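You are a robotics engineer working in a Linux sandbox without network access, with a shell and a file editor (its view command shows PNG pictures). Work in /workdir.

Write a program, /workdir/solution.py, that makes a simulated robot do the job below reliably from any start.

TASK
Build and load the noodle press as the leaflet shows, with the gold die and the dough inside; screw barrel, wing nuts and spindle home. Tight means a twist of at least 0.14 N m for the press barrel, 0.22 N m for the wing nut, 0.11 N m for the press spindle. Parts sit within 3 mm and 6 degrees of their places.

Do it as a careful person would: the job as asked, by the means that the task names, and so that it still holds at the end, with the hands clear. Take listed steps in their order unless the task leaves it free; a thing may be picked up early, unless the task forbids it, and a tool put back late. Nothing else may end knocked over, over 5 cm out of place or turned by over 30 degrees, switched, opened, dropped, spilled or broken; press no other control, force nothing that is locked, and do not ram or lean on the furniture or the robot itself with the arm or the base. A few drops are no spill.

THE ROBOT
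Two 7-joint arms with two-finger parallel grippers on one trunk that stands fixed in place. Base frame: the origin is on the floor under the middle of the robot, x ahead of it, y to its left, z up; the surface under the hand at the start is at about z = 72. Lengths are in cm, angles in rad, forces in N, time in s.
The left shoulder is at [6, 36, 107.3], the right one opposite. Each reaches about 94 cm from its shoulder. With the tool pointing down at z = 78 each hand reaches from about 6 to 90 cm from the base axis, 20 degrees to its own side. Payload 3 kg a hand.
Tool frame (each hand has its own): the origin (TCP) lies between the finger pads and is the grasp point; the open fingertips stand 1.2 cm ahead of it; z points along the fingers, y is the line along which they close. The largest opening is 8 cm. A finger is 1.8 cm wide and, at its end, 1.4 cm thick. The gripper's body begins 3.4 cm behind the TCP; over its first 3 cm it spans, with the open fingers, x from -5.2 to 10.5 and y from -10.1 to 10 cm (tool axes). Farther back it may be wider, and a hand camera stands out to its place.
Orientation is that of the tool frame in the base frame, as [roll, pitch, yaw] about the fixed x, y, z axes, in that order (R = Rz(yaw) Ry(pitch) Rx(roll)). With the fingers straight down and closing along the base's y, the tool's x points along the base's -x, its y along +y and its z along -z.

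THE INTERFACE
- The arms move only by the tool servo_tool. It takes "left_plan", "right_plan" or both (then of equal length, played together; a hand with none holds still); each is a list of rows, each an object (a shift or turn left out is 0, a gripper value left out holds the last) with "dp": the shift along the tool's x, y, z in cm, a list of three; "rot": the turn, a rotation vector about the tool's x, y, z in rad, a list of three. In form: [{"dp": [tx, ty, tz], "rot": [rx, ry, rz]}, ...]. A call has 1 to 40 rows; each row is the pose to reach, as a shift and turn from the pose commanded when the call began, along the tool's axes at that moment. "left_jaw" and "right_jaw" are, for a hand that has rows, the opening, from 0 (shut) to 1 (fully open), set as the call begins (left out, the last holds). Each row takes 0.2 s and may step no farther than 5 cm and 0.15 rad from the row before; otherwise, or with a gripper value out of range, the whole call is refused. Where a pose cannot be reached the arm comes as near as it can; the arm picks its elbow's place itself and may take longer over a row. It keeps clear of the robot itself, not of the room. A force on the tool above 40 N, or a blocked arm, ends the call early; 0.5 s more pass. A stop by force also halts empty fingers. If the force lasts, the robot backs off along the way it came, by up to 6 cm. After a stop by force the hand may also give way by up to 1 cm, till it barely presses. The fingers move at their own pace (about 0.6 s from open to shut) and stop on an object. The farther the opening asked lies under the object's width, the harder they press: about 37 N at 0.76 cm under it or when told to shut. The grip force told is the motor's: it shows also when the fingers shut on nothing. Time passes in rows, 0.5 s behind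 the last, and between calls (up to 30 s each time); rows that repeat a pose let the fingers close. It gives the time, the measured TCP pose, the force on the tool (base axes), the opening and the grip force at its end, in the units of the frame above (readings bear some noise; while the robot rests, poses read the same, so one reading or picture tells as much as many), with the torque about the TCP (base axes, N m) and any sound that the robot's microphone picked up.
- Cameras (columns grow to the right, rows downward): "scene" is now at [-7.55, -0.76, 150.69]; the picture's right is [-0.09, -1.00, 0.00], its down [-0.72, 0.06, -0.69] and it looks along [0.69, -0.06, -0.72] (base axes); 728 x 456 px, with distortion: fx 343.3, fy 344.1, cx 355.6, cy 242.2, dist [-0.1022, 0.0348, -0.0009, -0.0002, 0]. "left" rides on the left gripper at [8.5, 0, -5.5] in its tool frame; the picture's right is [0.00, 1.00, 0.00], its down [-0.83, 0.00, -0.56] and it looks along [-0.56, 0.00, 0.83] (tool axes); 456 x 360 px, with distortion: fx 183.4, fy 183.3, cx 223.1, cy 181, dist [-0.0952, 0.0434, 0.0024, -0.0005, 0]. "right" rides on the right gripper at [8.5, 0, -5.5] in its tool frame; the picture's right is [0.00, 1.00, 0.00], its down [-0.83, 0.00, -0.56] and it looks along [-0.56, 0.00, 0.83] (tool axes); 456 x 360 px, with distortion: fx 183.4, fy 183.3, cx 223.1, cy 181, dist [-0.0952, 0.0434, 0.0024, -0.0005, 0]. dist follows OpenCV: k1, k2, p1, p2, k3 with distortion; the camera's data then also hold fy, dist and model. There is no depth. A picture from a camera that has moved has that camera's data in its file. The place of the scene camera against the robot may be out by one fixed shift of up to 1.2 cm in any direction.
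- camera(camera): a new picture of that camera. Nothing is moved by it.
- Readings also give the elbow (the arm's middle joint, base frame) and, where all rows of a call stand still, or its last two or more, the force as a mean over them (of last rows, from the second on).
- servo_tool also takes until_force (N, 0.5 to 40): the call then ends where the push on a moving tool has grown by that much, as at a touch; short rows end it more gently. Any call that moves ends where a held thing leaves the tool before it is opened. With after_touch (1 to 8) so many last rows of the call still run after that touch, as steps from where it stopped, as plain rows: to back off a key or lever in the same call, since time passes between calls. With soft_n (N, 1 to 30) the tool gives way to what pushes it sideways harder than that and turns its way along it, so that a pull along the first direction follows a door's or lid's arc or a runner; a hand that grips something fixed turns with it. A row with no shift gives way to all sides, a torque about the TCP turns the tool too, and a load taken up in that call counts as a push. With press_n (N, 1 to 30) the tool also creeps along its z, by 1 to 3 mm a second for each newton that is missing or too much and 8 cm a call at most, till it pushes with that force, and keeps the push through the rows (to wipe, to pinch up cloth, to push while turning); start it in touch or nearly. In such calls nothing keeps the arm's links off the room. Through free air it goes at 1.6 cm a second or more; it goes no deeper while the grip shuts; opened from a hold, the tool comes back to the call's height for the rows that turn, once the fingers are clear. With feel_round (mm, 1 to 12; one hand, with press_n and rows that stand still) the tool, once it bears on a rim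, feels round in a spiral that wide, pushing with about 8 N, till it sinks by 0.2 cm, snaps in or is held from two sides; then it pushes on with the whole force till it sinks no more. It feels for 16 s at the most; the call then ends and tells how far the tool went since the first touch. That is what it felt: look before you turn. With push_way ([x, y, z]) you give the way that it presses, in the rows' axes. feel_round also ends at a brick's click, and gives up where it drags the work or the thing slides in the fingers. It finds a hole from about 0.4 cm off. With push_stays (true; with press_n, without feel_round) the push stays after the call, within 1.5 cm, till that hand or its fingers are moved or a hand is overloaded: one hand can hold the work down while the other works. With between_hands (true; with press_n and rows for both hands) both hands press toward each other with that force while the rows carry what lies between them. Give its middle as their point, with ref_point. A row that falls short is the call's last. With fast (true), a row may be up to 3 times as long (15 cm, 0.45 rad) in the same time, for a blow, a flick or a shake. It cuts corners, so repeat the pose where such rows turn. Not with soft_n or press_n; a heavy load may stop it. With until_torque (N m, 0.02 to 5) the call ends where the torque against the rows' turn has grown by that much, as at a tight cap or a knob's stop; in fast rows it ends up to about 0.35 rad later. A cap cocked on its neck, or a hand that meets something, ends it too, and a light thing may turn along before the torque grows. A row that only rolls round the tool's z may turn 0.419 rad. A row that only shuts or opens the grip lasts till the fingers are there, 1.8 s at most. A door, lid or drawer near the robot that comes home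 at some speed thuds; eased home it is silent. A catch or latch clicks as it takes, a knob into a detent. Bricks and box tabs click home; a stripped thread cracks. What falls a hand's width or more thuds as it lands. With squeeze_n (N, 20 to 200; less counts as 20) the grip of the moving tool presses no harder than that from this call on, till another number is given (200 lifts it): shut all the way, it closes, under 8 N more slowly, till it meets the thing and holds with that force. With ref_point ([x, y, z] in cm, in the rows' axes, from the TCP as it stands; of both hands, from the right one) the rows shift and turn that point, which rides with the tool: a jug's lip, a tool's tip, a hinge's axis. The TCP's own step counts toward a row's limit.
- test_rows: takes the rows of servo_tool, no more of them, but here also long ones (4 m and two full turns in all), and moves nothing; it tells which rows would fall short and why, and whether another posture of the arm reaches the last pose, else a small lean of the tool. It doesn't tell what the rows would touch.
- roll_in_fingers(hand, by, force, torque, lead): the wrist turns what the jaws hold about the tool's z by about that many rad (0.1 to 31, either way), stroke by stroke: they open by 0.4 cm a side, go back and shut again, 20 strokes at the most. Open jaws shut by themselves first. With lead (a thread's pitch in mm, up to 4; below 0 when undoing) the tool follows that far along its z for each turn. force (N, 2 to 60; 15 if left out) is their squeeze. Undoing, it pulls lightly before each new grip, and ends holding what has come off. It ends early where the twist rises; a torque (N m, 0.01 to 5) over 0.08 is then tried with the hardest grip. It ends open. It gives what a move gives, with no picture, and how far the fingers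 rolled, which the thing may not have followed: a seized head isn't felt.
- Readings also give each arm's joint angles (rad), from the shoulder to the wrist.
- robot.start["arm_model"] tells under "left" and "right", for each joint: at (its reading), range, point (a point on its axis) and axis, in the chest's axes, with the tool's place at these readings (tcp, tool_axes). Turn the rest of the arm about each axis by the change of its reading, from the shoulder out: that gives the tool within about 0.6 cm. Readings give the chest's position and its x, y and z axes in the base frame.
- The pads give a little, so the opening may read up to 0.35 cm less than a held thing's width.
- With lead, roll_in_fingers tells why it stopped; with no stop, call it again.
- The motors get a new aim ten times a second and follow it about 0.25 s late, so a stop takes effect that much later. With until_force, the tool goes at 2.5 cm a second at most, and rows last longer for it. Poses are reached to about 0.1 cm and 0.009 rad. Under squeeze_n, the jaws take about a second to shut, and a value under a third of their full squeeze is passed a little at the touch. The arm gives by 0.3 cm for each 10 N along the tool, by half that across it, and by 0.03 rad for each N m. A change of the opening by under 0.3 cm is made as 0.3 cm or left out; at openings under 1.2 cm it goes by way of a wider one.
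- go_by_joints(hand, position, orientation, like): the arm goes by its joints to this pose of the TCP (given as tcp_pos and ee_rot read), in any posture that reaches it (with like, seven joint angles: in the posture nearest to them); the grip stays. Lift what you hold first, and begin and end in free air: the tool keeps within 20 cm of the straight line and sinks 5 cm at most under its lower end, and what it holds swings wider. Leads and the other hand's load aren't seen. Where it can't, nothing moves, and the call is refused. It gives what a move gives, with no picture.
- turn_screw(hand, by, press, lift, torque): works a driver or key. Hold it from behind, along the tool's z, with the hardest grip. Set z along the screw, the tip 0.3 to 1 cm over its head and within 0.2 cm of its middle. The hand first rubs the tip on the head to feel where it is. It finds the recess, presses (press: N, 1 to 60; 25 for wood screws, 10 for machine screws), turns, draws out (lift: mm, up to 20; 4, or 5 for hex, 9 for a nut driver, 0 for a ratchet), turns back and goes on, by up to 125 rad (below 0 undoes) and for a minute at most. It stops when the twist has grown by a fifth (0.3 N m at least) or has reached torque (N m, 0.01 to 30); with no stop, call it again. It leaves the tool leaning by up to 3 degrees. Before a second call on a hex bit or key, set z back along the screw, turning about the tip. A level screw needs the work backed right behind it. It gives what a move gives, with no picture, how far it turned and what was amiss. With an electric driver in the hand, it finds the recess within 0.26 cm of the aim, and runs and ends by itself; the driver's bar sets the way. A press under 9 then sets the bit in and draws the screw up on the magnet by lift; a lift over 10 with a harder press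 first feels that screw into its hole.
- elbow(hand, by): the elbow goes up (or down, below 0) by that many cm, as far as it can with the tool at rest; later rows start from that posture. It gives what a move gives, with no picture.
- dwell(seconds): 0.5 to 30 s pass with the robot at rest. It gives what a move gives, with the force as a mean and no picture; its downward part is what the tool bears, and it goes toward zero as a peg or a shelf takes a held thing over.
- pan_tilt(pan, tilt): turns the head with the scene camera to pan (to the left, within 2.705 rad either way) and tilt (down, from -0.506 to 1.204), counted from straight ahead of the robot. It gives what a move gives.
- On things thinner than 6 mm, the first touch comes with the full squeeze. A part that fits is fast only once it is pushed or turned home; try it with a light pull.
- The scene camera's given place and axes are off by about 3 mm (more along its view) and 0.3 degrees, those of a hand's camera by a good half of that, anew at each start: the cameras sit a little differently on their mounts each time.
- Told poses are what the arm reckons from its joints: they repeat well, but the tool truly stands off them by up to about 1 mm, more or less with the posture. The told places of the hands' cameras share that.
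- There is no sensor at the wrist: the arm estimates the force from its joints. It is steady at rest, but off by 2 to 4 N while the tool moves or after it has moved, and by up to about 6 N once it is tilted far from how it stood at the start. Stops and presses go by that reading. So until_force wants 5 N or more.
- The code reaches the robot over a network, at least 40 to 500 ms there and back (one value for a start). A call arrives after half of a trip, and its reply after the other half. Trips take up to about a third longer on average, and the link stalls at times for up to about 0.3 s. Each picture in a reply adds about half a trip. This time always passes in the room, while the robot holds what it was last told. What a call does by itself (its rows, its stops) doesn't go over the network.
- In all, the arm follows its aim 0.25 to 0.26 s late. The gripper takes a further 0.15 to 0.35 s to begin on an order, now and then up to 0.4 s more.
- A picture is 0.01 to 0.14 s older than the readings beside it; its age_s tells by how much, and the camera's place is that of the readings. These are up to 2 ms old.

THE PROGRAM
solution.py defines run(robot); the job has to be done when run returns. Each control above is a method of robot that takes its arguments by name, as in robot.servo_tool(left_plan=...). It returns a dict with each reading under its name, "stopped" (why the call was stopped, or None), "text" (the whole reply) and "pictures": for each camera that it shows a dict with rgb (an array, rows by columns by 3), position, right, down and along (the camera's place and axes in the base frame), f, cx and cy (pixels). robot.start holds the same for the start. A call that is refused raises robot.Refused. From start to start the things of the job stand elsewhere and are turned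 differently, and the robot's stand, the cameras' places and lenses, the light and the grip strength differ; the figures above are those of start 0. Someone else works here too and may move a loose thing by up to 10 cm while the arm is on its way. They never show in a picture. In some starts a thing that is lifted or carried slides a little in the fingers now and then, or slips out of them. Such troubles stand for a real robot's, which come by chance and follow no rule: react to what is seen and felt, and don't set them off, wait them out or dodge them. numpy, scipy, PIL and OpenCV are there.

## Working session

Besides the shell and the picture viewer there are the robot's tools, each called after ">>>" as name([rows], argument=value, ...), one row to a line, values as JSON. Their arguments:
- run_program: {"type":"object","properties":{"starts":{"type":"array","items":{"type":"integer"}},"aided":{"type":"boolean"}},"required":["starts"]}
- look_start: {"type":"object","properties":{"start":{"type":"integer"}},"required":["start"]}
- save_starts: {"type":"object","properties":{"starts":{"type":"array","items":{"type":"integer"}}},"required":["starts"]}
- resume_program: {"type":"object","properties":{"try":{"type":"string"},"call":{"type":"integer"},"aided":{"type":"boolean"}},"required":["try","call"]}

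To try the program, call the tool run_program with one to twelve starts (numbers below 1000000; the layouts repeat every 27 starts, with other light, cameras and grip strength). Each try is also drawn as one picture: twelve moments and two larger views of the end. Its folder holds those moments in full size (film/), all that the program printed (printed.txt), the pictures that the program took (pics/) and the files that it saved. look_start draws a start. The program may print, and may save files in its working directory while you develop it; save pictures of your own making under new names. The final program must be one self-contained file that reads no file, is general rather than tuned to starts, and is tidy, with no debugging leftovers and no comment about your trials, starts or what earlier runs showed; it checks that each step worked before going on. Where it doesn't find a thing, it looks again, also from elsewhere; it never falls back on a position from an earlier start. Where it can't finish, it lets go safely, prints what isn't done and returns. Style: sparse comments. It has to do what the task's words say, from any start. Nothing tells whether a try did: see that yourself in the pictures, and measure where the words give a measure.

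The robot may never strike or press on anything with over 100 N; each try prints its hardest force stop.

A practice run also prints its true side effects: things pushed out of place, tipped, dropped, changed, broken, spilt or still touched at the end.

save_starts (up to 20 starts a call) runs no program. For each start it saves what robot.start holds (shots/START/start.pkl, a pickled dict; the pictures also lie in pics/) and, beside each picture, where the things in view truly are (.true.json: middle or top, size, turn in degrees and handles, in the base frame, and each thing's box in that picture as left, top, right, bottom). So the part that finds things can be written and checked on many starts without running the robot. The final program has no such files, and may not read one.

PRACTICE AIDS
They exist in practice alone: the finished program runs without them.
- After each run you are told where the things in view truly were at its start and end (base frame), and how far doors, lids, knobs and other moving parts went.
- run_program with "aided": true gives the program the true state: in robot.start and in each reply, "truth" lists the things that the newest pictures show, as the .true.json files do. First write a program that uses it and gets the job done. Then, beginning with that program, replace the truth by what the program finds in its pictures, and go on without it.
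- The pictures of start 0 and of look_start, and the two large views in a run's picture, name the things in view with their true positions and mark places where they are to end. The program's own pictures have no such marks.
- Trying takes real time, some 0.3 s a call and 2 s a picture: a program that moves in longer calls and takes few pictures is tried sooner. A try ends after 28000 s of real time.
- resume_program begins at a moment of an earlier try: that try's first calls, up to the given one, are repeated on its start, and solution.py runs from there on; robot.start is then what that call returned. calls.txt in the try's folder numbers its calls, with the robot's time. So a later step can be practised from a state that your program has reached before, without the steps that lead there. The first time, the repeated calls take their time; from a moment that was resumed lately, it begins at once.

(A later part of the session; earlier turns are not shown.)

```bash
cd /workdir && cat src/60_hand.py tmp/collect.py tmp/mkcollect.sh tmp/lib.py tmp/data.py tmp/closetest.py tmp/findtest.py tmp/plantest.py tmp/shifttest.py
```

```text
# ---------------------------------------------------------------- moving one hand

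def bearing(hand, T, roll):
    """A tool pose as place, lean and yaw, with the yaw counted so that the last joint stays in its range."""
    lean = swing(-Z, T[:3, 2])
    expected = np.arctan2(T[1, 3] + 36 * SIDES[hand], T[0, 3] - 6) - SIDES[hand] * roll
    yaw = expected + wrap(heading(turn(-lean) @ T[:3, :3] @ DOWN) - expected)
    return np.r_[T[:3, 3], lean, yaw]


def leg(a, b, step, angle=0.135):
    d = b - a
    if norm(d[:6]) < 1e-9:
        angle *= 2.9
    count = int(np.ceil(max(norm(d[:3]) / step, (norm(d[3:]) + 0.15 * min(norm(d[3:6]), abs(d[6]))) / angle) - 1e-9))
    rows = a + np.outer(np.arange(1, count + 1) / max(count, 1), d)
    return tool(rows[:, :3], rows[:, 6], rows[:, 3:6]) if count else np.zeros((0, 4, 4))


def routes(a, b):
    """Ways from a to b: up, across and down, the lowest first, and then the same drawn back toward the robot."""
    low = max(a[2], b[2])
    for drawn_back in (False, True):
        for height in [low] + [h for h in (80, 84, 88, 92, 95, 98, 101, 105) if h > low + 1]:
            start, end = np.r_[a[:2], height, a[3:]], np.r_[b[:2], height, b[3:]]
            between = [np.r_[min(60, a[0], b[0]), (a[1] + b[1]) / 2, height, 0, 0, 0, (a[6] + b[6]) / 2]] * drawn_back
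            in_passing = norm(end[:3] - start[:3]) / 4.6 * 0.11 + 0.15
            extra = (b[6] - a[6]) - np.clip(b[6] - a[6], -in_passing, in_passing)
            if abs(extra) > 0.3 and not drawn_back:
                yield [a, start, start + np.eye(7)[6] * extra, end, b]
                yield [a, start, end - np.eye(7)[6] * extra, end, b]
            yield [a, start, *between, end, b]


class Hand:
    def __init__(self, cell, name):
        self.cell, self.name = cell, name
        self.load = None
        self.parked = False

    def reading(self, key):
        return self.cell.reply[f'{self.name}_{key}']

    @property
    def T(self):
        return pose(self.reading('tcp_pos'), Rotation.from_euler('xyz', self.reading('ee_rot')).as_matrix())

    @property
    def p(self):
        return self.T[:3, 3]

    @property
    def opening(self):
        return self.reading('opening')

    @property
    def roll(self):
        return self.reading('joint angles')[6]

    def send(self, shifts, turns, jaw=None, **options):
        """Plays rows given in the tool's axes. Returns why the call stopped, if it did."""
        options[f'{self.name}_plan'] = [{'dp': list(map(float, d)), 'rot': list(map(float, w))} for d, w in zip(shifts, turns)]
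        if jaw is not None:
            options[f'{self.name}_jaw'] = float(np.clip(jaw / 8, 0, 1))
        self.parked = False
        self.cell.reply = self.cell.robot.servo_tool(**options)
        return self.cell.reply['stopped']

    def play(self, poses, jaw=None, **options):
        """Goes through poses of the base frame."""
        while len(poses):
            rows = inv(self.T) @ poses[:40]
            turns = rotvec(rows)
            count = next((i for i in range(1, len(rows)) if norm(turns[i]) > 2.95), len(rows))
            stopped = self.send(rows[:count, :3, 3], turns[:count], jaw, **options)
            if stopped:
                return stopped
            poses, jaw = poses[count:], None
            if len(poses):
                poses = np.concatenate([self.between(poses[0], 4.6)[:-1], poses])
        return None

    def between(self, goal, step, angle=0.135):
        start = self.T
        d, w = goal[:3, 3] - start[:3, 3], rotvec(goal @ inv(start))
        rolls_only = norm(d) < 0.3 and norm(across(w, start[:3, 2])) < 0.02 and norm(w) > 0.3
        count = int(np.ceil(max(norm(d) / step, norm(w) / (0.145 if rolls_only else angle), 1)))
        share = np.arange(1, count + 1)[:, None] / count
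        return pose(start[:3, 3] + share * d, turn(share * w) @ start[:3, :3])

    def line(self, goal, step=3.0, jaw=None, **options):
        return self.play(self.between(goal, step), jaw, **options)

    def settle(self, goal, within=0.05):
        """Goes to a near pose and takes out what the joints' friction leaves."""
        for _ in range(4):
            if norm((self.p - goal[:3, 3])[:2]) < within and abs(self.p[2] - goal[2, 3]) < 0.15 \
                    and norm(rotvec(goal @ inv(self.T))) < within / 10:
                break
            self.line(goal, 1.5)

    def touch_down(self, goal, force=6.0, step=0.3):
        """Sinks toward the pose; true if something was met on the way."""
        return 'force' in (self.line(goal, step, until_force=force) or '')

    def set_jaw(self, opening, rows=3, **options):
        self.send(np.zeros((rows, 3)), np.zeros((rows, 3)), opening, **options)

    def gaps(self, poses, world):
        spare, balls = bulk(self.name, poses)
        extra = paired(FINGER, self.opening)
        if self.load:
            hull = carry(self.load.T, self.load.shape.hull)
            extra = np.vstack([extra, np.c_[hull, np.full(len(hull), 0.3)]])
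        gap = room(balls, world)
        return spare, gap, np.minimum(gap, room(placed(poses, extra), world))

    def route(self, goal, world):
        a, b = bearing(self.name, self.T, self.roll), bearing(self.name, goal, posture(self.name, goal)[1])
        ends = self.gaps(np.array([self.T, goal]), world)
        best, best_margin = None, -np.inf
        for way in routes(a, b):
            parts = [leg(p, q, 1.4, 0.09) for p, q in zip(way, way[1:])]
            poses = np.concatenate([goal[None], *parts])
            spare, bulk_gap, gap = self.gaps(poses, world)
            crossing = slice(1 + len(parts[0]), len(poses) - len(parts[-1]))
            short_hop = norm(a[:3] - b[:3]) < 8 and norm((a - b)[:2]) < 2 and norm((a - b)[3:]) < 0.2
            wanted = min(1.3, ends[2].min() - 0.3) if short_hop else 1.3
            margin = min(gap[crossing].min(initial=9) - wanted, bulk_gap.min() - min(0.5, ends[1].min() - 0.3),
                         (spare.min() - min(0, ends[0].min())) / 2 + 0.5)
            if margin > best_margin:
                best, best_margin = way, margin
            if margin >= 0:
                break
        if best_margin < -1.0:
            raise Trouble('no free way for the hand')
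        steps = [2.5] + [4.6] * (len(best) - 3) + [3.0]
        return np.concatenate([*(leg(p, q, s) for p, q, s in zip(best, best[1:], steps)), goal[None]][:-1] or [goal[None]])

    def go(self, goal, jaw=None):
        """Travels to the pose around everything that is known."""
        self.cell.make_way(self)
        for _ in range(3):
            stopped = self.play(self.route(goal, self.cell.obstacles()), jaw)
            if self.load and self.opening < self.load.width - 0.6:
                self.load = None
                raise Trouble('it slipped out of the fingers')
            if stopped and 'left the tool' not in stopped:
                raise Trouble(f'the arm was stopped: {stopped}')
            if norm(self.p - goal[:3, 3]) < 1 and norm(rotvec(goal @ inv(self.T))) < 0.06:
                return
        raise Trouble('the arm did not get there')

    def park(self):
        side = SIDES[self.name]
        yaw = np.clip(side * bearing(self.name, self.T, self.roll)[6], -2.0, 2.9) * side
        self.play(self.route(tool([38, -47 * side, 101], yaw), self.cell.obstacles()))
        self.parked = True


import pickle
NAMES={'press bridge':'bridge','round-hole die':'die','ribbon die':'ribbon die','noodle cup':'cup','noodle dough roll':'dough','piston':'piston','press yoke':'yoke','press barrel':'barrel','wing nut':'nut','press spindle':'spindle','press stand':'stand','noodle press kit board':'board'}
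FROM_TRUTH
def tl(r):
    T=r.get('truth') or []
    return T['things'] if isinstance(T,dict) else T
class Cell:
    def __init__(s,robot):
        s.robot=robot; s.reply=robot.start; s.world=[]; s.hands={n:Hand(s,n) for n in SIDES}; s.log=[]; s.seen=list(tl(robot.start)); s.both=True
    def obstacles(s): return s.world
    def make_way(s,h):
        for o in s.hands.values():
            if o is not h and not o.parked and not s.both: o.park()
    def shot(s,h,tag):
        r=s.robot.camera(camera=h); p=dict(r['pictures'][h]); L=tl(r)
        p['png']=cv2.imencode('.png',p.pop('rgb'))[1]
        s.log.append(dict(tag=tag,hand=h,pic=p,truth=L,T=s.hands[h].T,opening=s.hands[h].opening,q=s.reply[h+'_joint angles']))
        for t in L:
            s.seen=[o for o in s.seen if not(o['name']==t['name'] and (t['name']!='wing nut' or np.allclose(o['centre'],t['centre'],atol=1)))]+[t]
def cam_pose(eye,yaw,slope):
    R=turn(Z*yaw)@turn(Y*(0.594-slope))@DOWN
    return pose(np.array(eye)-R@[8.5,0,-5.5],R)
def run(robot):
    c=Cell(robot)
    try: go(c)
    except Exception as e: print('EXC',repr(e))
    pickle.dump(c.log,open('log.pkl','wb'))
def go(c):
    c.x=0; c.world=from_truth(c.seen)
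    c.both=False
    for k,(n,x,y,slope) in enumerate([('left',59,20,.33),('left',69,22,.42),('left',67,7,.42),('left',59,2,.33),('right',59,-19,.33),('right',68,-17,.42),('right',69,-40,.42),('right',59,-42,.33)]):
        c.hands[n].go(cam_pose([x,y,105],0,slope),jaw=8); c.shot(n,'survey%d'%k)
    c.both=False
    c.world=from_truth(c.seen)
    parts=sorted([t for t in c.world if t.kind not in FIXED+('ribbon die',)],key=lambda t:t.p[1])
    for part in parts:
        O=[t for t in c.world if t is not part]
        g=grasps(part,O,SIDES) or grasps(part,O,SIDES,fine=True)
        if not g: print('no grasp',part.kind); continue
        g=g[0]; h=c.hands[g.hand]
        try:
            for up in (11,5):
                h.go(shifted(g.T,up*Z),jaw=8 if up>6 else g.opening); c.shot(g.hand,(part.kind,part.p.tolist(),up))
                sp,roll,B=posture(g.hand,h.T)
            pass
        except Trouble as e: print(part.kind,e)
    pickle.dump(c.log,open('log.pkl','wb'))
cd /workdir
python3 - <<'P'
import glob,re
s=''.join(open(f).read() for f in sorted(glob.glob('src/[0-8]*.py')))
lib=open('tmp/lib.py').read()
ft=lib[lib.index('def from_truth'):]
open('solution.py','w').write(s+open('tmp/collect.py').read().replace('FROM_TRUTH',ft))
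P
import glob,json,sys,pickle
for _f in sorted(glob.glob('/workdir/src/[0-8]*.py')):
    exec(compile(open(_f).read(),_f,'exec'))
NAMES={'press bridge':'bridge','round-hole die':'die','ribbon die':'ribbon die','noodle cup':'cup','noodle dough roll':'dough','piston':'piston','press yoke':'yoke','press barrel':'barrel','wing nut':'nut','press spindle':'spindle','press stand':'stand','noodle press kit board':'board'}
def truth_of(s):
    out=[]
    for f in glob.glob(f'/workdir/shots/{s}/pics/000_*.true.json'):
        T=json.load(open(f)); T=T['things'] if isinstance(T,dict) else T
        for t in T:
            if t['name'] in NAMES and not any(o['name']==t['name'] and np.allclose(o['centre'],t['centre'],atol=0.3) for o in out): out.append(t)
    return out
def from_truth(L,y0=None):
    st=[t for t in L if t['name']=='noodle press kit board']
    y0=st[0]['centre'][1] if st else -3.0 if y0 is None else y0
    q=spin(-np.pi/2)[:3,:3]
    W=[Thing('board',pose([73,y0,72.6],q)),Thing('rails',pose([78,y0+21.5,72.6],q)),Thing('block',pose([82.5,y0-26,72.6],q))]
    if not any(t['name']=='press stand' for t in L): W.append(Thing('stand',pose([77.5,y0,72.6],q)))
    for t in L:
        if 'leaflet' in t['name']: W.append(Thing('leaflet',pose([*t['centre'][:2],72],turn(Z*np.radians(t['yaw'])))@pose([0,-9.65,0])))
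        k=NAMES.get(t['name'])
        if k in (None,'board') or 'yaw' not in t: continue
        c=np.array(t['centre'],float); yaw=np.radians(t['yaw']); tl=np.radians(t['tilt'])
        if k in (None,'board'): continue
        R=turn(Z*yaw)
        if k=='stand': c[2]=72.6
        elif t['tilt']>45:
            R=R@turn(X*tl)
            if k=='nut' and t['tilt']==90 and t['foot_top_z'][1]-t['foot_top_z'][0]>2.5: R=R@turn(Z*0.35)
        elif t['tilt']>0:
            if k in('yoke','bridge'): R=R@turn(Y*tl) if t['tilt']<10 or k=='bridge' and 0 else R@turn(X*tl)
            else:
                d=np.array([(c[0]-73)/15,(c[1]-y0)/32]); o=np.zeros(3); i=np.abs(d).argmax(); o[i]=np.sign(d[i])
                R=turn(np.cross(Z,o)*tl)@R
        W.append(Thing(k,pose(c,R)))
    return W
exec(open('/workdir/tmp/lib.py').read())
def load(start,run='032'):
    L=pickle.load(open(f'/workdir/runs/{run}_start{start}/log.pkl','rb'))
    for e in L: e['pic']['rgb']=cv2.imdecode(e['pic']['png'],1)
    return L
def all_truth(L):
    seen=[]
    for e in L:
        for t in e['truth']:
            if (t['name'] in NAMES or 'leaflet' in t['name']) and not any(o['name']==t['name'] and (t['name']!='wing nut' or np.allclose(o['centre'],t['centre'],atol=1)) for o in seen): seen.append(t)
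    return seen
def sheet(ims,cols,path='/workdir/tmp/v.png'):
    h=max(i.shape[0] for i in ims); w=max(i.shape[1] for i in ims)
    rows=-(-len(ims)//cols); S=np.zeros((rows*h,cols*w,3),np.uint8)
    for k,i in enumerate(ims): S[k//cols*h:k//cols*h+i.shape[0],k%cols*w:k%cols*w+i.shape[1]]=i
    cv2.imwrite(path,S[...,::-1])

def views_of(L):
    lens={h:Lens() for h in SIDES}
    V=[View(e['pic'],e['T'],e['opening'],lens[e['hand']]) for e in L]
    for h in SIDES: calibrate([v for v in V[:8] if v.lens is lens[h]])
    return V,lens
def crop(v,things,centre=None,half=None,size=300,draw=True,col=(255,0,255),world=None):
    t=things[0]
    c=v.project((t.p if centre is None else centre)[None])[0]
    if half is None: half=np.abs(v.project(carry(t.T,t.shape.corners))-c).max()*1.25+3
    k=size/2/half
    M=np.array([[-k,0,size/2+k*c[0]],[0,-k,size/2+k*c[1]]])
    im=cv2.warpAffine(v.picture['rgb'],M,(size,size),flags=cv2.INTER_CUBIC)
    if draw:
      for t in things:
        i=v.outline(t); P=carry(t.T,t.shape.points[i])
        if world is not None: P=P[v.sees(P,[w for w in world if w is not t]+v.fingers)]
        uv=v.project(P)@M[:,:2].T+M[:,2]
        for q in uv: cv2.circle(im,(int(q[0]*16),int(q[1]*16)),14,col,-1,cv2.LINE_AA,4)
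    return im
exec(open('/workdir/tmp/data.py').read())
rng=np.random.default_rng(1); R={}
for s in sys.argv[1:]:
    L=load(int(s)); W=from_truth(all_truth(L)); V,lens=views_of(L)
    for i in range(8,len(L)):
        e=L[i]
        if e['tag'][2]!=5: continue
        W=from_truth(e['truth']+[t for t in all_truth(L) if t['name'] not in [q['name'] for q in e['truth']]])
        t=min([w for w in W if w.kind==e['tag'][0]],key=lambda w:norm(w.p-e['tag'][1])); K=[w for w in W if w is not t]
        f,sc=find(t.kind,V[i-1:i+1],K,near=t.p,within=2.5+3*(t.kind in BARS))
        if f is None: print(s,t.kind,'NONE'); continue
        r=fit(f,V[i-1:i+1],K,[0]*6,(0,)); VV=V[:8]+V[i-1:i+1]; ra=Fit(polish([f],VV,K,clue_maps(f.kind,VV,K))[0],0,0)
        ax=lambda f:np.degrees(np.arccos(np.clip(f.T[:3,2]@t.T[:3,2],-1,1)))
        tl=lambda f:abs(np.degrees(np.arccos(np.clip(f.T[2,2],-1,1))-np.arccos(np.clip(t.T[2,2],-1,1))))
        R.setdefault(t.kind,[]).append([norm((f.p-t.p)[:2]),abs(f.p-t.p)[2],tl(f),norm((ra.thing.p-t.p)[:2]),abs(ra.thing.p-t.p)[2],tl(ra.thing),sc,r.share])
        if norm(f.p-t.p)>.25 or tl(f)>5 or sc<.5: print(s,t.kind,t.p,(f.p-t.p).round(2),'all',(ra.thing.p-t.p).round(2),'tilt %.0f est %.0f %.0f sc %.2f sh %.2f'%(np.degrees(np.arccos(np.clip(t.T[2,2],-1,1))),np.degrees(np.arccos(f.T[2,2])),np.degrees(np.arccos(ra.thing.T[2,2])),sc,r.share))
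np.set_printoptions(suppress=True,linewidth=200)
for k,v in R.items(): print(k.ljust(8),np.median(v,0).round(2),np.min(v,0)[-2:].round(2))
exec(open('/workdir/tmp/data.py').read())
import time
ORDER=['stand','bridge','yoke','cup','piston','die','spindle','ribbon die','barrel','dough','nut','nut']
def err(f,W):
    t=min([w for w in W if w.kind==f.kind],key=lambda w:norm(w.p-f.p))
    ax=np.degrees(np.arccos(np.clip(f.T[:3,2]@t.T[:3,2],-1,1)))
    if f.kind in BARS+('stand','board','leaflet'): ax=max(ax,np.degrees(np.arccos(min(1,abs(f.T[:3,0]@t.T[:3,0])))))
    return norm(f.p-t.p),ax
for s in sys.argv[1:]:
    run,s=s.split(':') if ':' in s else ('032',s)
    L=load(int(s),run); W=from_truth(all_truth(L[:8])); t0=time.time(); V,lens=views_of(L); V=V[:8]
    b,sc=find('board',V,[]); K=furnishings(b); out=[]
    for k in ORDER:
        if k=='bridge':
            lf=find_leaflet(V,K); K+=lf; out.append('leaf %.1f/%.0f'%err(lf[0],W) if lf else '!!noleaf')
        f,sc=find(k,V,K)
        if f is None: out.append(k+' NONE'); continue
        e=err(f,W); g,sc2=find(k,V,K+[f]) if k in('die','dough','barrel','nut','spindle','ribbon die') and not(k=='nut' and not any(t.kind=='nut' for t in K)) else (None,0)
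        K+=[f]*int(sc>.4)
        if k in('die','dough','barrel','nut','spindle','ribbon die') or e[0]>.3 or e[1]>8: out.append(('!!' if e[0]>.3 or e[1]>8 else '')+'%s %.2f/%.0f s%.2f'%(k[:4],*e,sc)+('>%.2f'%sc2 if g else ''))
    print(s,' '.join(out),'t%.0f'%(time.time()-t0),flush=True)
import sys; sys.path.insert(0,'/workdir/tmp')
from lib import *
import time
def fmt(T): return '(%.0f,%.0f t%.0f)'%(T[0,3],T[1,3],np.degrees(np.arccos(np.clip(-T[2,2],-1,1))))
def settle(part,mv,W):
    T=mv.place@mv.grasp.in_hand
    if T[2,2]>0.7:
        T[:3,:3]=turn(swing(T[:3,2],Z))@T[:3,:3]
    if part.kind=='spindle' and T[2,2]>0.7: T[2,3]=73.9+0.0+2
    else: T[2,3]+=72.6-carry(T,part.shape.corners)[:,2].min()
    part.T=T
for s in (map(int,sys.argv[1:]) if sys.argv[1:] else range(27)):
    W=from_truth(truth_of(s)); stand=[t for t in W if t.kind=='stand'][0]
    t0=time.time(); out=[]
    nuts=sorted([t for t in W if t.kind=='nut'],key=lambda t:t.p[1])
    for kind in ('cup','bridge','die','barrel','dough','piston','yoke','nut','nut','spindle'):
        stud=0
        if kind=='nut':
            if not nuts: continue
            stud=POST if len(nuts)==2 else -POST; part=nuts.pop(0)
        else:
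            part=[t for t in W if t.kind==kind]
            if not part: out.append(kind+' MISSING'); continue
            part=part[0]
        tg=seats(kind,stand,stud); others=[t for t in W if t is not part]
        hands=seating_hands(kind,tg,[t for t in others if not(kind in('dough','piston') and t.kind in('dough',))])
        o=kind+'['+''.join(h[0] for h in hands)+']'
        for k in range(4):
            mv=plan_step(part,others,hands,tg)
            if mv is None: o+=' NONE'+fmt(part.T); break
            if mv.place is None: o+=' '+mv.grasp.hand[0].upper()+'%.0f'%mv.cost; break
            o+=' '+mv.grasp.hand[0]+fmt(mv.grasp.T)+fmt(mv.place)+'%.0f'%mv.cost
            settle(part,mv,W)
        part.T=tg[0]; out.append(o)
    print(s,'y0',stand.p[1],'%.0fs'%(time.time()-t0),' | '.join(out),flush=True)
import sys; sys.path.insert(0,'/workdir/tmp')
from lib import *
import time
for s in (map(int,sys.argv[1:])):
    W=from_truth(truth_of(s)); stand=[t for t in W if t.kind=='stand'][0]; home=stand.p.copy()
    for part in [t for t in W if t.kind not in FIXED+('bridge','ribbon die') and t.p[0]>80 and abs(t.p[1]-stand.p[1])<20]+[None]:
        for k in range(3):
            t0=time.time()
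            if part:
                g=any_grasps(part,[t for t in W if t is not part]); c=g[0].cost if g else 99
                if c<16: print(s,part.kind,part.p.round(0),'ok %.0f'%c); break
            else:
                c=stand_strain(stand)
                if c<3: break
            mv=plan_shift(stand,home,W,part)
            if mv is None: print(s,part and part.kind,'no shift, cost %.0f'%c); break
            stand.T=mv.place@mv.grasp.in_hand
            print(s,part and (part.kind,part.p.round(0)),'cost %.0f'%c,'shift',mv.grasp.hand,mv.grasp.T[:2,3].round(0),(mv.place-mv.grasp.T)[:2,3].round(1),'-> %.0f'%mv.cost,'off',(stand.p-home)[:2].round(1),'%.1fs'%(time.time()-t0))
        if part: W.remove(part)
```

```bash
cd /workdir && ls runs | head -80; ls runs/028*; cat tmp/base.py; cat tmp/ex.sh; ls /workdir
```

```text
003_start0
004_start0
005_start0
006_start16
007_start16
008_start16
009_start16
010_start16
011_start16
012_start16
013_start43
014_start43
015_start43
016_start43
017_start43
018_start43
019_start43
020_start43
021_start43
022_start43
023_start43
024_start43
025_start43
026_start0
026_start1
026_start2
026_start3
026_start4
026_start5
026_start6
026_start7
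027_start43
028_start43
029_start0
029_start1
029_start2
029_start3
030_start27
030_start28
030_start29
030_start30
031_start27
031_start28
031_start29
031_start30
032_start27
032_start28
032_start29
032_start30
032_start31
032_start32
032_start33
032_start34
032_start35
032_start36
032_start37
032_start38
a0.pkl
a0.png
a1.pkl
a1.png
calls.txt
film
film.png
pics
printed.txt
s0.pkl
s0.png
s1.pkl
s1.png
s2.pkl
s2.png
s3.pkl
s3.png
s4.pkl
s4.png
s5.pkl
s5.png
solution.py
import numpy as np, cv2, json, pickle
from scipy.spatial.transform import Rotation as Rot
def Rm(rpy): return Rot.from_euler('xyz',rpy).as_matrix()
def rv(v): return Rot.from_rotvec(v).as_matrix()
DOWN=np.diag([-1.,1,-1])
def down(yaw=0,pitch=0): return rv([0,0,yaw])@rv([0,-pitch,0])@DOWN
def tilt(az,t,yaw): return rv(np.array([np.sin(az),-np.cos(az),0])*t)@down(yaw)
CAMP=np.array([8.5,0,-5.5]); CAMA=np.arctan2(0.56,0.83)
def campose(target,dist,yaw,elev):
    R=down(yaw,elev-CAMA)
    al=R@np.array([-np.sin(CAMA),0,np.cos(CAMA)])
    return np.array(target)-al*dist-R@CAMP,R
class Rb:
    def __init__(s,robot):
        s.r=robot; s.last=robot.start; s.cmd={}
        for h in ('left','right'): s.cmd[h]=s.pose(h)
    def pose(s,h): return np.array(s.last[h+'_tcp_pos']),Rm(s.last[h+'_ee_rot'])
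    def sync(s,h): s.cmd[h]=s.pose(h)
    def go(s,h,p,R=None,jaw=None,step=4.0,ang=0.14,hold=0,quiet=False,**kw):
        p0,R0=s.cmd[h]; p=np.array(p,float)
        if R is None: R=R0
        d=R0.T@(p-p0); w=Rot.from_matrix(R0.T@R).as_rotvec()
        n=int(max(1,np.ceil(np.linalg.norm(d)/step),np.ceil(np.linalg.norm(w)/ang))); n=min(n,40-hold)
        rows=[{'dp':(d*k/n).tolist(),'rot':(w*k/n).tolist()} for k in list(range(1,n+1))+[n]*hold]
        a={h+'_plan':rows}
        if jaw is not None: a[h+'_jaw']=jaw/8
        s.last=s.r.servo_tool(**a,**kw)
        q,Q=s.pose(h)
        s.cmd[h]=(p,R)
        if s.last['stopped'] or 'out of reach' in s.last['text'] or 'press_n' in kw or 'soft_n' in kw: s.sync(h)
        if not quiet or s.last['stopped']: show(s,h,'go e=%s %s'%(np.round(q-p,2),np.round(Rot.from_matrix(Q@R.T).as_rotvec(),3)))
        return s.last
    def fine(s,h,p,R=None):
        if R is None: R=s.cmd[h][1]
        s.go(h,p,R,quiet=True)
        for i in range(4):
            q,Q=s.pose(h); e=np.array(p)-q
            if np.abs(e).max()<0.05: break
            s.go(h,s.cmd[h][0]+e*0.8,R,quiet=True)
        show(s,h,'fine %d e=%s'%(i,np.round(s.pose(h)[0]-p,2)))
def show(b,h,tag=''):
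    l=b.last
    print(h[0],tag,l[h+'_tcp_pos'],'F',l[h+'_contact_force'],'T',l[h+'_ft_torque'],'o',l[h+'_opening'],l[h+'_grasp_force'],'t',l['time'])
    for x in l['text'].split('\n'):
        if x and not any(x.startswith(k) for k in ('time','left_','right_','chest','head','stops so','left joints','right joints','truth')): print('   >',x[:330])
def jaw(b,h,w,n=4,**kw):
    b.last=b.r.servo_tool(**{h+'_plan':[{'dp':[0,0,0]}]*n,h+'_jaw':w/8},**kw); show(b,h,'jaw')
def rel(b,h,d,**kw):
    p,R=b.cmd[h]; return b.go(h,p+np.array(d),R,**kw)
def truth(b,c,name,keys=None):
    r=b.r.camera(camera=c); p=r['pictures'][c]
    cv2.imwrite(name+'.png',p['rgb'][:,:,::-1]); pickle.dump((p,{k:v for k,v in b.last.items() if k!='pictures'},r.get('truth')),open(name+'.pkl','wb'))
    T=r.get('truth') or []
    if isinstance(T,dict): T=T['things']
    T=[t for t in T if keys is None or any(k in t['name'] for k in keys)]
    for t in T: print('  truth',name,t['name'],t['centre'],t['yaw'],t['tilt'])
    return T
def look(b,h,t,d,y,e,n,keys=()):
    p,R=campose(t,d,y,e)
    b.go(h,p,R,quiet=True); return truth(b,h,n,keys)
def up(b,h,z=100,**kw):
    p,R=b.cmd[h]; b.go(h,[p[0],p[1],z],R,quiet=True,**kw)
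def align(b,h,key,tgt,yaw=None,name='al'):
    T=truth(b,h,name,[key]); q,Q=b.pose(h); c=np.array(T[0]['centre'])
    d=rv([0,0,np.radians((yaw-T[0]['yaw']+90)%180-90)]) if yaw is not None else np.eye(3)
    b.fine(h,np.array(tgt)+d@(q-c),d@b.cmd[h][1])
def grab(b,h,key,near,rel_off,R,w,sq=200,z=97,useyaw=False):
    for k in range(3):
        b.go(h,np.array(near)+[-1,0,12],R,jaw=w,quiet=True)
        T=truth(b,h,'g',[key]); T.sort(key=lambda t:np.linalg.norm(np.array(t['centre'])-near))
        c=np.array(T[0]['centre']); y=np.radians((T[0]['yaw']+180)%180-90) if useyaw else 0
        Q=rv([0,0,y]); o=Q@np.array(rel_off,float)
        b.fine(h,c+o+[0,0,2.5],Q@R)
        b.go(h,c+o,step=0.3,until_force=8,quiet=True)
        jaw(b,h,0,squeeze_n=sq)
        up(b,h,z,step=2)
        if b.last[h+'_opening']>0.3: return
    raise Exception('no grab')
def turn(b,h,a,step=0.1,dz=0,**kw):
    n=int(np.ceil(abs(a)/step))
    rows=[{'rot':[0,0,a*k/n],'dp':[0,0,dz*k/n]} for k in range(1,n+1)]
    b.last=b.r.servo_tool(**{h+'_plan':rows},**kw); b.sync(h)
    show(b,h,'turn yaw %.3f'%((b.last[h+'_ee_rot'][2]+2*np.pi)%(2*np.pi)-np.pi))
def J(b,h): print('    q',b.last[h+'_joint angles'],b.last[h+'_elbow'])
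def one(b,h,name,key,near,cam=None):
    r=b.r.camera(camera=cam or h); p=r['pictures'][cam or h]
    cv2.imwrite(name+'.png',p['rgb'][:,:,::-1]); pickle.dump((p,{k:v for k,v in b.last.items() if k!='pictures'},r.get('truth')),open(name+'.pkl','wb'))
    T=r.get('truth'); T=T['things'] if isinstance(T,dict) else T
    t=min([t for t in T if key in t['name']],key=lambda t:np.linalg.norm(np.array(t['centre'])-near))
    print('  truth',name,key,t['centre'],t['yaw'],t['tilt'],t['foot_top_z'])
    return t
def rows_to(b,h,poses,jaw=None,**kw):
    p0,R0=b.cmd[h]
    rows=[{'dp':(R0.T@(np.array(p)-p0)).tolist(),'rot':(np.array(w,float)).tolist()} for p,w in poses]
    a={h+'_plan':rows}
    if jaw is not None: a[h+'_jaw']=jaw/8
    b.last=b.r.servo_tool(**a,**kw); b.cmd[h]=(np.array(poses[-1][0],float),R0@rv(poses[-1][1]))
    if b.last['stopped'] or 'out of reach' in b.last['text']: b.sync(h)
def spin(b,h,c,a,dz,jaw,wait,**kw):
    n=int(np.ceil(abs(a)/0.4)); p0=b.cmd[h][0]
    rows_to(b,h,[(p0,[0,0,0])]*wait+[([c[0],c[1],p0[2]-dz*k/n],[0,0,a*k/n]) for k in range(1,n+1)],jaw,**kw)
def yawof(b,h): return (b.last[h+'_ee_rot'][2]+2*np.pi+1.7)%(2*np.pi)-1.7
#!/bin/bash
cat /workdir/tmp/base.py - > /workdir/solution.py
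pics
runs
shots
solution.py
src
start0
tmp
```

View /workdir/start0/pics/000_scene.png

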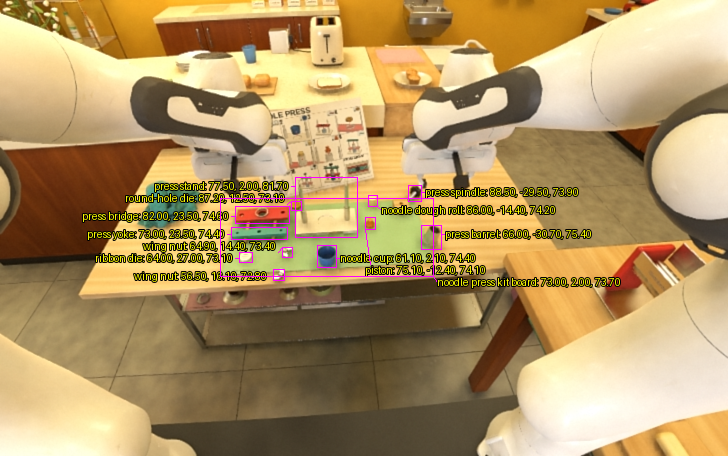

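```bash
cd /workdir && n=$(wc -l < tmp/base.py); for r in 013 014 015 016 017 018 019 020 021 022 023 024 025; do d=$(ls -d runs/${r}_*); echo "=== $d"; sed -n '/^def run/,$p' $d/solution.py | cut -c1-220; done
```

```text
=== runs/013_start43
def run(robot):
    b=Rb(robot); h='right'; L='left'
    b.go(L,[50,30,106],down(),quiet=True)
    grab(b,h,'cup',[64.8,-37.9,74.4],[0,0,1.2],down(0.8),8,20,99)
    b.go(h,[77.5,-8,99],quiet=True); b.go(h,[77.5,-8,79],quiet=True)
    align(b,h,'cup',[77.5,-8,76.2]); rel(b,h,[0,0,-1.2],step=0.1,until_force=7)
    jaw(b,h,7.5); up(b,h,99,step=2)
    b.go(h,[55,-30,104],down(),quiet=True)
    b.go(L,[78,13.5,99],down(-1.57),quiet=True)
    grab(b,L,'bridge',[82,13.5,74.6],[0,0,-0.2],down(-1.57),8,200,84)
    b.go(L,[62,13.5,84],quiet=True); b.go(L,[62,-5,84],quiet=True); b.go(L,[62,-5,74.3],quiet=True)
    b.go(L,[62,-5,72.8],step=0.1,until_force=7)
    jaw(b,L,8); up(b,L,95); b.go(L,[50,30,106],down(),quiet=True)
    grab(b,h,'bridge',[62,-5,73.4],[-2,0,0.6],down(1.5708),2.8,200,96,True)
    align(b,h,'bridge',[77.5,-8,94],-90)
    align(b,h,'bridge',[77.5,-8,92.2],-90); truth(b,h,'brover',['bridge'])
    rel(b,h,[0,0,-5],step=0.2,until_force=7); truth(b,h,'br2',['bridge'])
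    rel(b,h,[0,0,-6.5],step=0.3,until_force=7)
    rel(b,h,[0,0,-2],step=0.1,until_force=7); T=truth(b,h,'br3',['bridge','stand'])
    if b.pose(h)[0][2]>81: return
    jaw(b,h,2.8); up(b,h,99,step=2); truth(b,h,'br4',['bridge','stand'])
    b.go(h,[64,9,99],down(0.8),quiet=True)
    grab(b,h,'round',[64,9,73.1],[0,0,1.1],down(0.8),5.5)
    b.go(h,[77.5,-8,96],quiet=True)
    align(b,h,'round',[77.5,-8,81.2]); truth(b,h,'dieover',['round'])
    rel(b,h,[0,0,-2],step=0.1,until_force=7); truth(b,h,'die2',['round'])
    jaw(b,h,5); up(b,h,99,step=2); truth(b,h,'die3',['round'])
    b.go(h,[75,-35,99],quiet=True)
    grab(b,h,'barrel',[80.1,-39.4,75.5],[0,0,2.5],down(0.8),7,200,99)
    b.go(h,[77.5,-8,99],quiet=True)
    align(b,h,'barrel',[77.5,-8,84.2]); truth(b,h,'barover',['barrel'])
    rel(b,h,[0,0,-2],step=0.1,until_force=7); truth(b,h,'bar2',['barrel'])
=== runs/014_start43
def run(robot):
    b=Rb(robot); h='right'; L='left'
    look(b,L,[77.5,-4,80],20,-0.5,1.2,'side',['bridge'])
    jaw(b,h,1.2);truth(b,L,'side2',['bridge'])
    up(b,h,99,step=2); truth(b,h,'br4',['bridge','stand'])
    b.go(L,[50,30,106],down(),quiet=True)
    b.go(h,[64,9,99],down(0.8),quiet=True)
    grab(b,h,'round',[64,9,73.1],[0,0,1.1],down(0.8),5.5)
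    b.go(h,[77.5,-8,96],quiet=True)
    align(b,h,'round',[77.5,-8,82.2]); truth(b,h,'dieover',['round'])
    rel(b,h,[0,0,-2],step=0.1,until_force=7); truth(b,h,'die2',['round'])
    jaw(b,h,5); up(b,h,99,step=2); truth(b,h,'die3',['round'])
    b.go(h,[75,-35,99],quiet=True)
    grab(b,h,'barrel',[80.1,-39.4,75.5],[0,0,2.5],down(0.8),7,200,99)
    b.go(h,[77.5,-8,99],quiet=True)
    align(b,h,'barrel',[77.5,-8,85.0]); truth(b,h,'barover',['barrel'])
    rel(b,h,[0,0,-2],step=0.1,until_force=7); truth(b,h,'bar2',['barrel'])
=== runs/015_start43
def run(robot):
    b=Rb(robot); h='right'; L='left'
    for k in range(4):
        jaw(b,h,5.0); z=b.pose(h)[0][2]
        b.go(h,[77.5,-8,z],down(2.5),quiet=True); b.fine(h,[77.5,-8,z]); jaw(b,h,0)
        for j in range(3):
            turn(b,h,0.62,press_n=5,until_torque=0.4)
            if b.last['stopped']: break
        truth(b,h,'s%d'%k,['barrel','bridge'])
        if b.last['stopped']: break
    for j in range(6):
        turn(b,h,0.02)
    truth(b,h,'s9',['barrel','bridge'])
=== runs/016_start43
def run(robot):
    b=Rb(robot); h='right'; L='left'
    for k in range(8):
        jaw(b,h,5.0); z=b.pose(h)[0][2]
        b.go(h,[77.6,-8,z],down(2.5),quiet=True); b.fine(h,[77.6,-8,z]); jaw(b,h,0)
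        turn(b,h,1.86,dz=0.06,until_torque=0.4)
        truth(b,h,'s%d'%k,['barrel','bridge'])
        if b.last['stopped']: break
    for j in range(6):
        turn(b,h,0.02)
    truth(b,h,'s9',['barrel','bridge'])
=== runs/017_start43
def run(robot):
    b=Rb(robot); h='right'; L='left'
    jaw(b,h,6.0); up(b,h,100)
    b.go(h,[67,-16.2,86],down(0),jaw=5,quiet=True)
    T=truth(b,h,'d0',['dough']); c=np.array(T[0]['centre'])
    b.fine(h,c+[0,0,4]); b.fine(h,c+[0,0,1.3])
    for w in (3.1,3.0,2.9,2.8,2.7):
        jaw(b,h,4); jaw(b,h,w,n=6,squeeze_n=20)
    truth(b,h,'d1',['dough'])
    up(b,h,97,step=2); show(b,h)
    truth(b,h,'d2',['dough'])
    b.go(h,[77.6,-7.9,97],down(1.57),quiet=True)
    b.go(h,[77.6,-7.9,90],quiet=True)
    align(b,h,'dough',[77.6,-7.9,88.2],name='d3')
    truth(b,h,'d4',['dough','barrel'])
    rel(b,h,[0,0,-1.9],step=0.2,until_force=8)
    truth(b,h,'d5',['dough','barrel'])
    jaw(b,h,4.2)
    up(b,h,97)
    truth(b,h,'d6',['dough','barrel'])
    b.go(h,[74,-32.7,97],down(0),quiet=True)
    b.go(h,[74,-32.7,84],down(0),jaw=5,quiet=True)
    T=truth(b,h,'p0',['piston']); c=np.array(T[0]['centre'])
    b.fine(h,c+[0,0,4]); b.fine(h,c+[0,0,1.6]); jaw(b,h,0)
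    truth(b,h,'p1',['piston'])
    up(b,h,97,step=2); show(b,h)
    b.go(h,[77.6,-7.9,97],down(1.57),quiet=True)
    b.go(h,[77.6,-7.9,90],quiet=True)
    align(b,h,'piston',[77.6,-7.9,88.0],name='p2')
    rel(b,h,[0,0,-2.5],step=0.2,until_force=8)
    truth(b,h,'p3',['dough','barrel','piston'])
    jaw(b,h,4.2)
    up(b,h,97)
    truth(b,h,'p4',['dough','barrel','piston'])
=== runs/018_start43
def run(robot):
    b=Rb(robot); h='right'; L='left'
    jaw(b,h,6.0); up(b,h,100)
    b.go(h,[67,-16.2,86],down(0),jaw=5,quiet=True)
    T=truth(b,h,'d0',['dough']); c=np.array(T[0]['centre'])
    b.fine(h,c+[0,0,4]); b.fine(h,c+[0,0,1.3])
    for w in (2.6,2.5,2.4,0):
        jaw(b,h,4); jaw(b,h,w,n=8,squeeze_n=20)
    truth(b,h,'d1',['dough'])
    up(b,h,97,step=2); show(b,h)
    truth(b,h,'d2',['dough'])
    b.go(h,[77.6,-7.9,97],down(1.57),quiet=True)
    b.go(h,[77.6,-7.9,90],quiet=True)
    align(b,h,'dough',[77.6,-7.9,88.2],name='d3')
    truth(b,h,'d4',['dough','barrel'])
    rel(b,h,[0,0,-2.3],step=0.2,until_force=8)
    truth(b,h,'d5',['dough','barrel'])
    jaw(b,h,4.2)
    up(b,h,97)
    truth(b,h,'d6',['dough','barrel'])
    b.go(h,[74,-32.7,97],down(0),quiet=True)
    b.go(h,[74,-32.7,84],down(0),jaw=5,quiet=True)
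    T=truth(b,h,'p0',['piston']); c=np.array(T[0]['centre'])
    b.fine(h,c+[0,0,4]); b.fine(h,c+[0,0,1.6]); jaw(b,h,0)
    truth(b,h,'p1',['piston'])
    up(b,h,97,step=2); show(b,h)
    b.go(h,[77.6,-7.9,97],down(1.57),quiet=True)
    b.go(h,[77.6,-7.9,90],quiet=True)
    align(b,h,'piston',[77.6,-7.9,88.0],name='p2')
    rel(b,h,[0,0,-2.5],step=0.2,until_force=8)
    truth(b,h,'p3',['dough','barrel','piston'])
    jaw(b,h,4.2)
    up(b,h,97)
    truth(b,h,'p4',['dough','barrel','piston'])
    b.go(h,[55,-30,100],down(0),quiet=True)
    # yoke: left relay
    grab(b,L,'yoke',[73,13.5,74.4],[0,0,0.6],down(-1.57),4.5,z=84,useyaw=True)
    truth(b,L,'y0',['yoke'])
    b.go(L,[63,-4,84],quiet=True)
    rel(b,L,[0,0,-9],quiet=True)
    rel(b,L,[0,0,-2],step=0.2,until_force=8); jaw(b,L,4.5); up(b,L,100); b.go(L,[55,25,100],down(0),quiet=True)
    grab(b,h,'yoke',[63,-4,73.2],[0,0,0.7],down(1.57),4.5,z=97,useyaw=True)
    b.go(h,[77.6,-7.95,97],down(1.57),quiet=True)
    b.go(h,[77.6,-7.95,93],down(1.57),quiet=True)
    align(b,h,'yoke',[77.6,-7.95,91.9],yaw=-90,name='y1')
    truth(b,h,'y2',['yoke','stand'])
    rel(b,h,[0,0,-4],step=0.2,until_force=8)
    truth(b,h,'y3',['yoke','stand'])
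    jaw(b,h,4.2)
    up(b,h,99)
    truth(b,h,'y4',['yoke','stand'])
=== runs/019_start43
def run(robot):
    b=Rb(robot); h='right'; L='left'
    b.go(h,[66,-25,99],down(0.9),jaw=4,quiet=True)
    c=np.array([69.5,-23.1,73.4])
    b.go(h,c+[0,0,8],down(np.radians(53)),quiet=True)
    b.fine(h,c+[0,0,3]); b.go(h,c+[0,0,0.65],step=0.3,until_force=8); jaw(b,h,0,squeeze_n=20)
    truth(b,h,'a0',['wing'])
    up(b,h,84); truth(b,h,'a1',['wing'])
    b.go(h,[62,-31,84],down(0),quiet=True); rel(b,h,[0,0,-9],quiet=True); rel(b,h,[0,0,-1.5],step=0.2,until_force=7)
    jaw(b,h,4); up(b,h,90,jaw=8)
    T=truth(b,h,'a2',['wing']); c=[t['centre'] for t in T if t['centre'][1]<-20][0]
    for i,(y,e) in enumerate([(0,0.0),(0,0.5),(0,1.0),(1.57,0.5),(1.57,1.0),(-1.57,0.5),(-1.57,1.0)]):
        p,R=campose(c,12 if e<0.1 else 10.5,y,e)
        b.go(h,[p[0],p[1],90],R,quiet=True); b.go(h,p,R,until_force=10)
        truth(b,h,'n%d'%(i+1),['wing'])
        up(b,h,90)
    b.go(h,[62,-31,90],down(0),quiet=True)
=== runs/020_start43
def run(robot):
    b=Rb(robot); h='right'; L='left'
    c=np.array([62.2,-31.3,73.45]); y=np.radians(3); w=np.array([np.cos(y),np.sin(y),0]); u=np.array([np.sin(y),-np.cos(y),0]); ez=np.array([0,0,1.])
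    R0=down(y-np.pi/2)
    R=rv(w*np.radians(48))@R0
    R=rv(-u*np.radians(12))@R
    print(R)
    g=c+0.55*u+0.55*ez+0.25*u
    b.go(h,g+[0,0,12],R0,jaw=5.2,quiet=True)
    b.go(h,g+[0,0,8],R); J(b,h)
    b.fine(h,g+[0,0,2.5]); truth(b,h,'a0',['wing'])
    b.go(h,g-[0,0,0.3],step=0.2,until_force=7); rel(b,h,[0,0,0.1]); jaw(b,h,0,squeeze_n=20)
    truth(b,h,'a1',['wing'])
    up(b,h,84); truth(b,h,'a2',['wing'])
    R2=rv(-w*np.radians(29))@R0
    b.go(h,[62,-31,84],R2); J(b,h); truth(b,h,'a3',['wing'])
    rel(b,h,[0,0,-8.3],quiet=True); rel(b,h,[0,0,-1.8],step=0.15,until_force=6)
    truth(b,h,'a4',['wing'])
    jaw(b,h,5.2); truth(b,h,'a5',['wing']); up(b,h,84)
    b.go(h,[62,-31,86],down(0),jaw=8); truth(b,h,'a6',['wing'])
=== runs/021_start43
def run(robot):
    b=Rb(robot); h='right'; L='left'; ez=np.array([0,0,1.])
    k=0
    for tl,off in [(0,0),(45,0),(45,0.3),(45,-0.3),(45,0.6),(45,-0.6),(-25,0),(-25,0.4),(-25,-0.4)]:
        k+=1
        t=nut(b,h,'s%d'%k); c=np.array(t['centre']); y=np.radians(t['yaw'])
        if abs(t['tilt']-90)>5: print('not lying',t); break
        w=np.array([np.cos(y),np.sin(y),0]); u=np.array([np.sin(y),-np.cos(y),0])
        R0=down(y-np.pi/2 if tl>=0 else y+np.pi/2); a=np.radians(abs(tl))
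        R=rv(w*a)@R0
        low=(0.9*np.cos(a)-1.25*np.sin(a)) if tl else 0
        g=c+(0.55-low+off)*u; g[2]=72.6+1.25*np.cos(a)+0.9*np.sin(a)
        b.go(h,g+[0,0,10],R0,jaw=5.0,quiet=True)
        b.go(h,g+[0,0,6],R,quiet=True)
        b.fine(h,g+[0,0,1.8])
        b.go(h,g-[0,0,0.4],step=0.15,until_force=6); print('  touch',np.round(b.pose(h)[0]-g,2)); jaw(b,h,0,squeeze_n=20)
        up(b,h,80); t2=nut(b,h,'h%d'%k); p,Q=b.pose(h)
        print('RESULT',tl,off,'open',b.last[h+'_opening'],'yaw',t['yaw'],t2['yaw'],'tilt',t2['tilt'],'ftz',t2['foot_top_z'],'rel',np.round((np.array(t2['centre'])-p)@np.array([w,u,ez]).T,2))
        if b.last[h+'_opening']>1:
            Rn=rv(ez*(0-y))@R
            b.go(h,[62,-31,80],Rn,quiet=True); b.go(h,[62,-31,g[2]+0.1],quiet=True)
        jaw(b,h,5.0); up(b,h,84); b.go(h,[62,-31,86],down(0),quiet=True)
=== runs/022_start43
def run(robot):
    b=Rb(robot); h='right'; L='left'; ez=np.array([0,0,1.]); N=np.array([62,-31,73])
    t=one(b,h,'s0','wing',N); c=np.array(t['centre']); y=np.radians(t['yaw'])
    w=np.array([np.cos(y),np.sin(y),0]); u=np.array([np.sin(y),-np.cos(y),0])
    R0=down(y-np.pi/2); a=np.radians(47)
    R=rv(w*a)@R0
    g=c+(0.8)*u; g[2]=72.6+1.25*np.cos(a)+0.9*np.sin(a)
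    b.go(h,g+[0,0,10],R0,jaw=5.0,quiet=True)
    b.go(h,g+[0,0,6],R,quiet=True)
    b.fine(h,g+[0,0,1.8])
    b.go(h,g-[0,0,0.4],step=0.15,until_force=6); jaw(b,h,0,squeeze_n=20)
    up(b,h,82)
    R2=rv(-w*np.radians(29))@R0
    b.go(h,[62,-31,82],R2); one(b,h,'a3','wing',N)
    b.go(h,[62,-31,75.6],quiet=True); rel(b,h,[0,0,-1.6],step=0.1,until_force=5)
    one(b,h,'a4','wing',N)
    jaw(b,h,5.2); one(b,h,'a5','wing',N); up(b,h,82)
    b.go(h,[62,-31,84],down(0)); t=one(b,h,'a6','wing',N); c=np.array(t['centre']); y=np.radians((t['yaw']+90)%180-90)
    b.fine(h,[c[0],c[1],77],down(y+np.pi/2)); b.fine(h,[c[0],c[1],74.5]); jaw(b,h,0,squeeze_n=200); one(b,h,'a7','wing',N)
    up(b,h,98); b.go(h,[77.6,-15,98],down(3.3)); J(b,h)
    S=np.array([77.6,-15,92])
    b.fine(h,[77.6,-15,93.6]); t=one(b,h,'a8','wing',S); truth(b,h,'a8',['stand','yoke'])
=== runs/023_start43
def run(robot):
    b=Rb(robot); h='right'; S=np.array([77.6,-15,92])
    for dx,dy in [(0,0),(0,0.1),(0,0.2),(0,0.3),(0,0.45),(0,-0.1),(0,-0.2),(0.1,0.1),(0.2,0.1),(0.3,0.1),(-0.1,0.1),(-0.2,0.1),(-0.3,0.1)]:
        b.fine(h,[77.55+dx,-15+dy,93.2])
        rel(b,h,[0,0,-1.2],step=0.08,until_force=6)
        t=one(b,h,'a','wing',S)
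        print('RESULT',dx,dy,b.pose(h)[0],b.last[h+'_contact_force'],t['centre'],t['tilt'])
        rel(b,h,[0,0,0.9],step=0.3)
=== runs/024_start43
def run(robot):
    b=Rb(robot); h='right'; S=np.array([77.6,-15,92])
    for dx,dy in [(0.25,0.1),(-0.2,0.35),(0,-0.25)]:
        b.fine(h,[77.55+dx,-15+dy,93.2])
        rel(b,h,[0,0,-1.2],step=0.08,until_force=6)
        b.last=robot.servo_tool(right_plan=[{'dp':[0,0,0]}]*3,press_n=8,feel_round=5); b.sync(h); show(b,h,'feel')
        t=one(b,h,'a','wing',S); truth(b,h,'a',['stand'])
        if dy>-0.2: rel(b,h,[0,0,1.3],step=0.3)
    c=b.pose(h)[0]
    for k in range(22):
        turn(b,h,np.pi,step=0.3,dz=0.0625,until_torque=0.35)
        t=one(b,h,'a','wing',S)
        if b.last['stopped']: break
        jaw(b,h,5.0,n=2); p=b.pose(h)[0]
        b.go(h,[c[0],c[1],p[2]],b.cmd[h][1]@rv([0,0,-1.57]),ang=0.4,quiet=True)
        b.go(h,[c[0],c[1],p[2]],down(3.3),ang=0.4,quiet=True)
        jaw(b,h,0,n=3)
    for j in range(8):
        turn(b,h,0.02)
    one(b,h,'a','wing',S)
=== runs/025_start43
def run(robot):
    b=Rb(robot); h='right'; S=np.array([77.6,-15,92]); t0=time.time(); print('wall',time.strftime('%X'))
    b.fine(h,[77.55,-14.89,93.2])
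    rel(b,h,[0,0,-1.2],step=0.15,until_force=6)
    b.last=robot.servo_tool(right_plan=[{'dp':[0,0,0]}]*3,press_n=8,feel_round=5); b.sync(h); show(b,h,'feel')
    print('wall',time.time()-t0)
    for k,by in enumerate([3.14,6.28,31,31]):
        b.last=robot.roll_in_fingers(hand=h,by=by,force=15,torque=0.35,lead=1.25); b.sync(h); show(b,h,'roll'); print(b.last[h+'_ee_rot']); J(b,h)
        print('wall',time.time()-t0)
        t=one(b,h,'a%d'%k,'wing',S)
        print('wall',time.time()-t0)
    print('wall',time.strftime('%X'))
```

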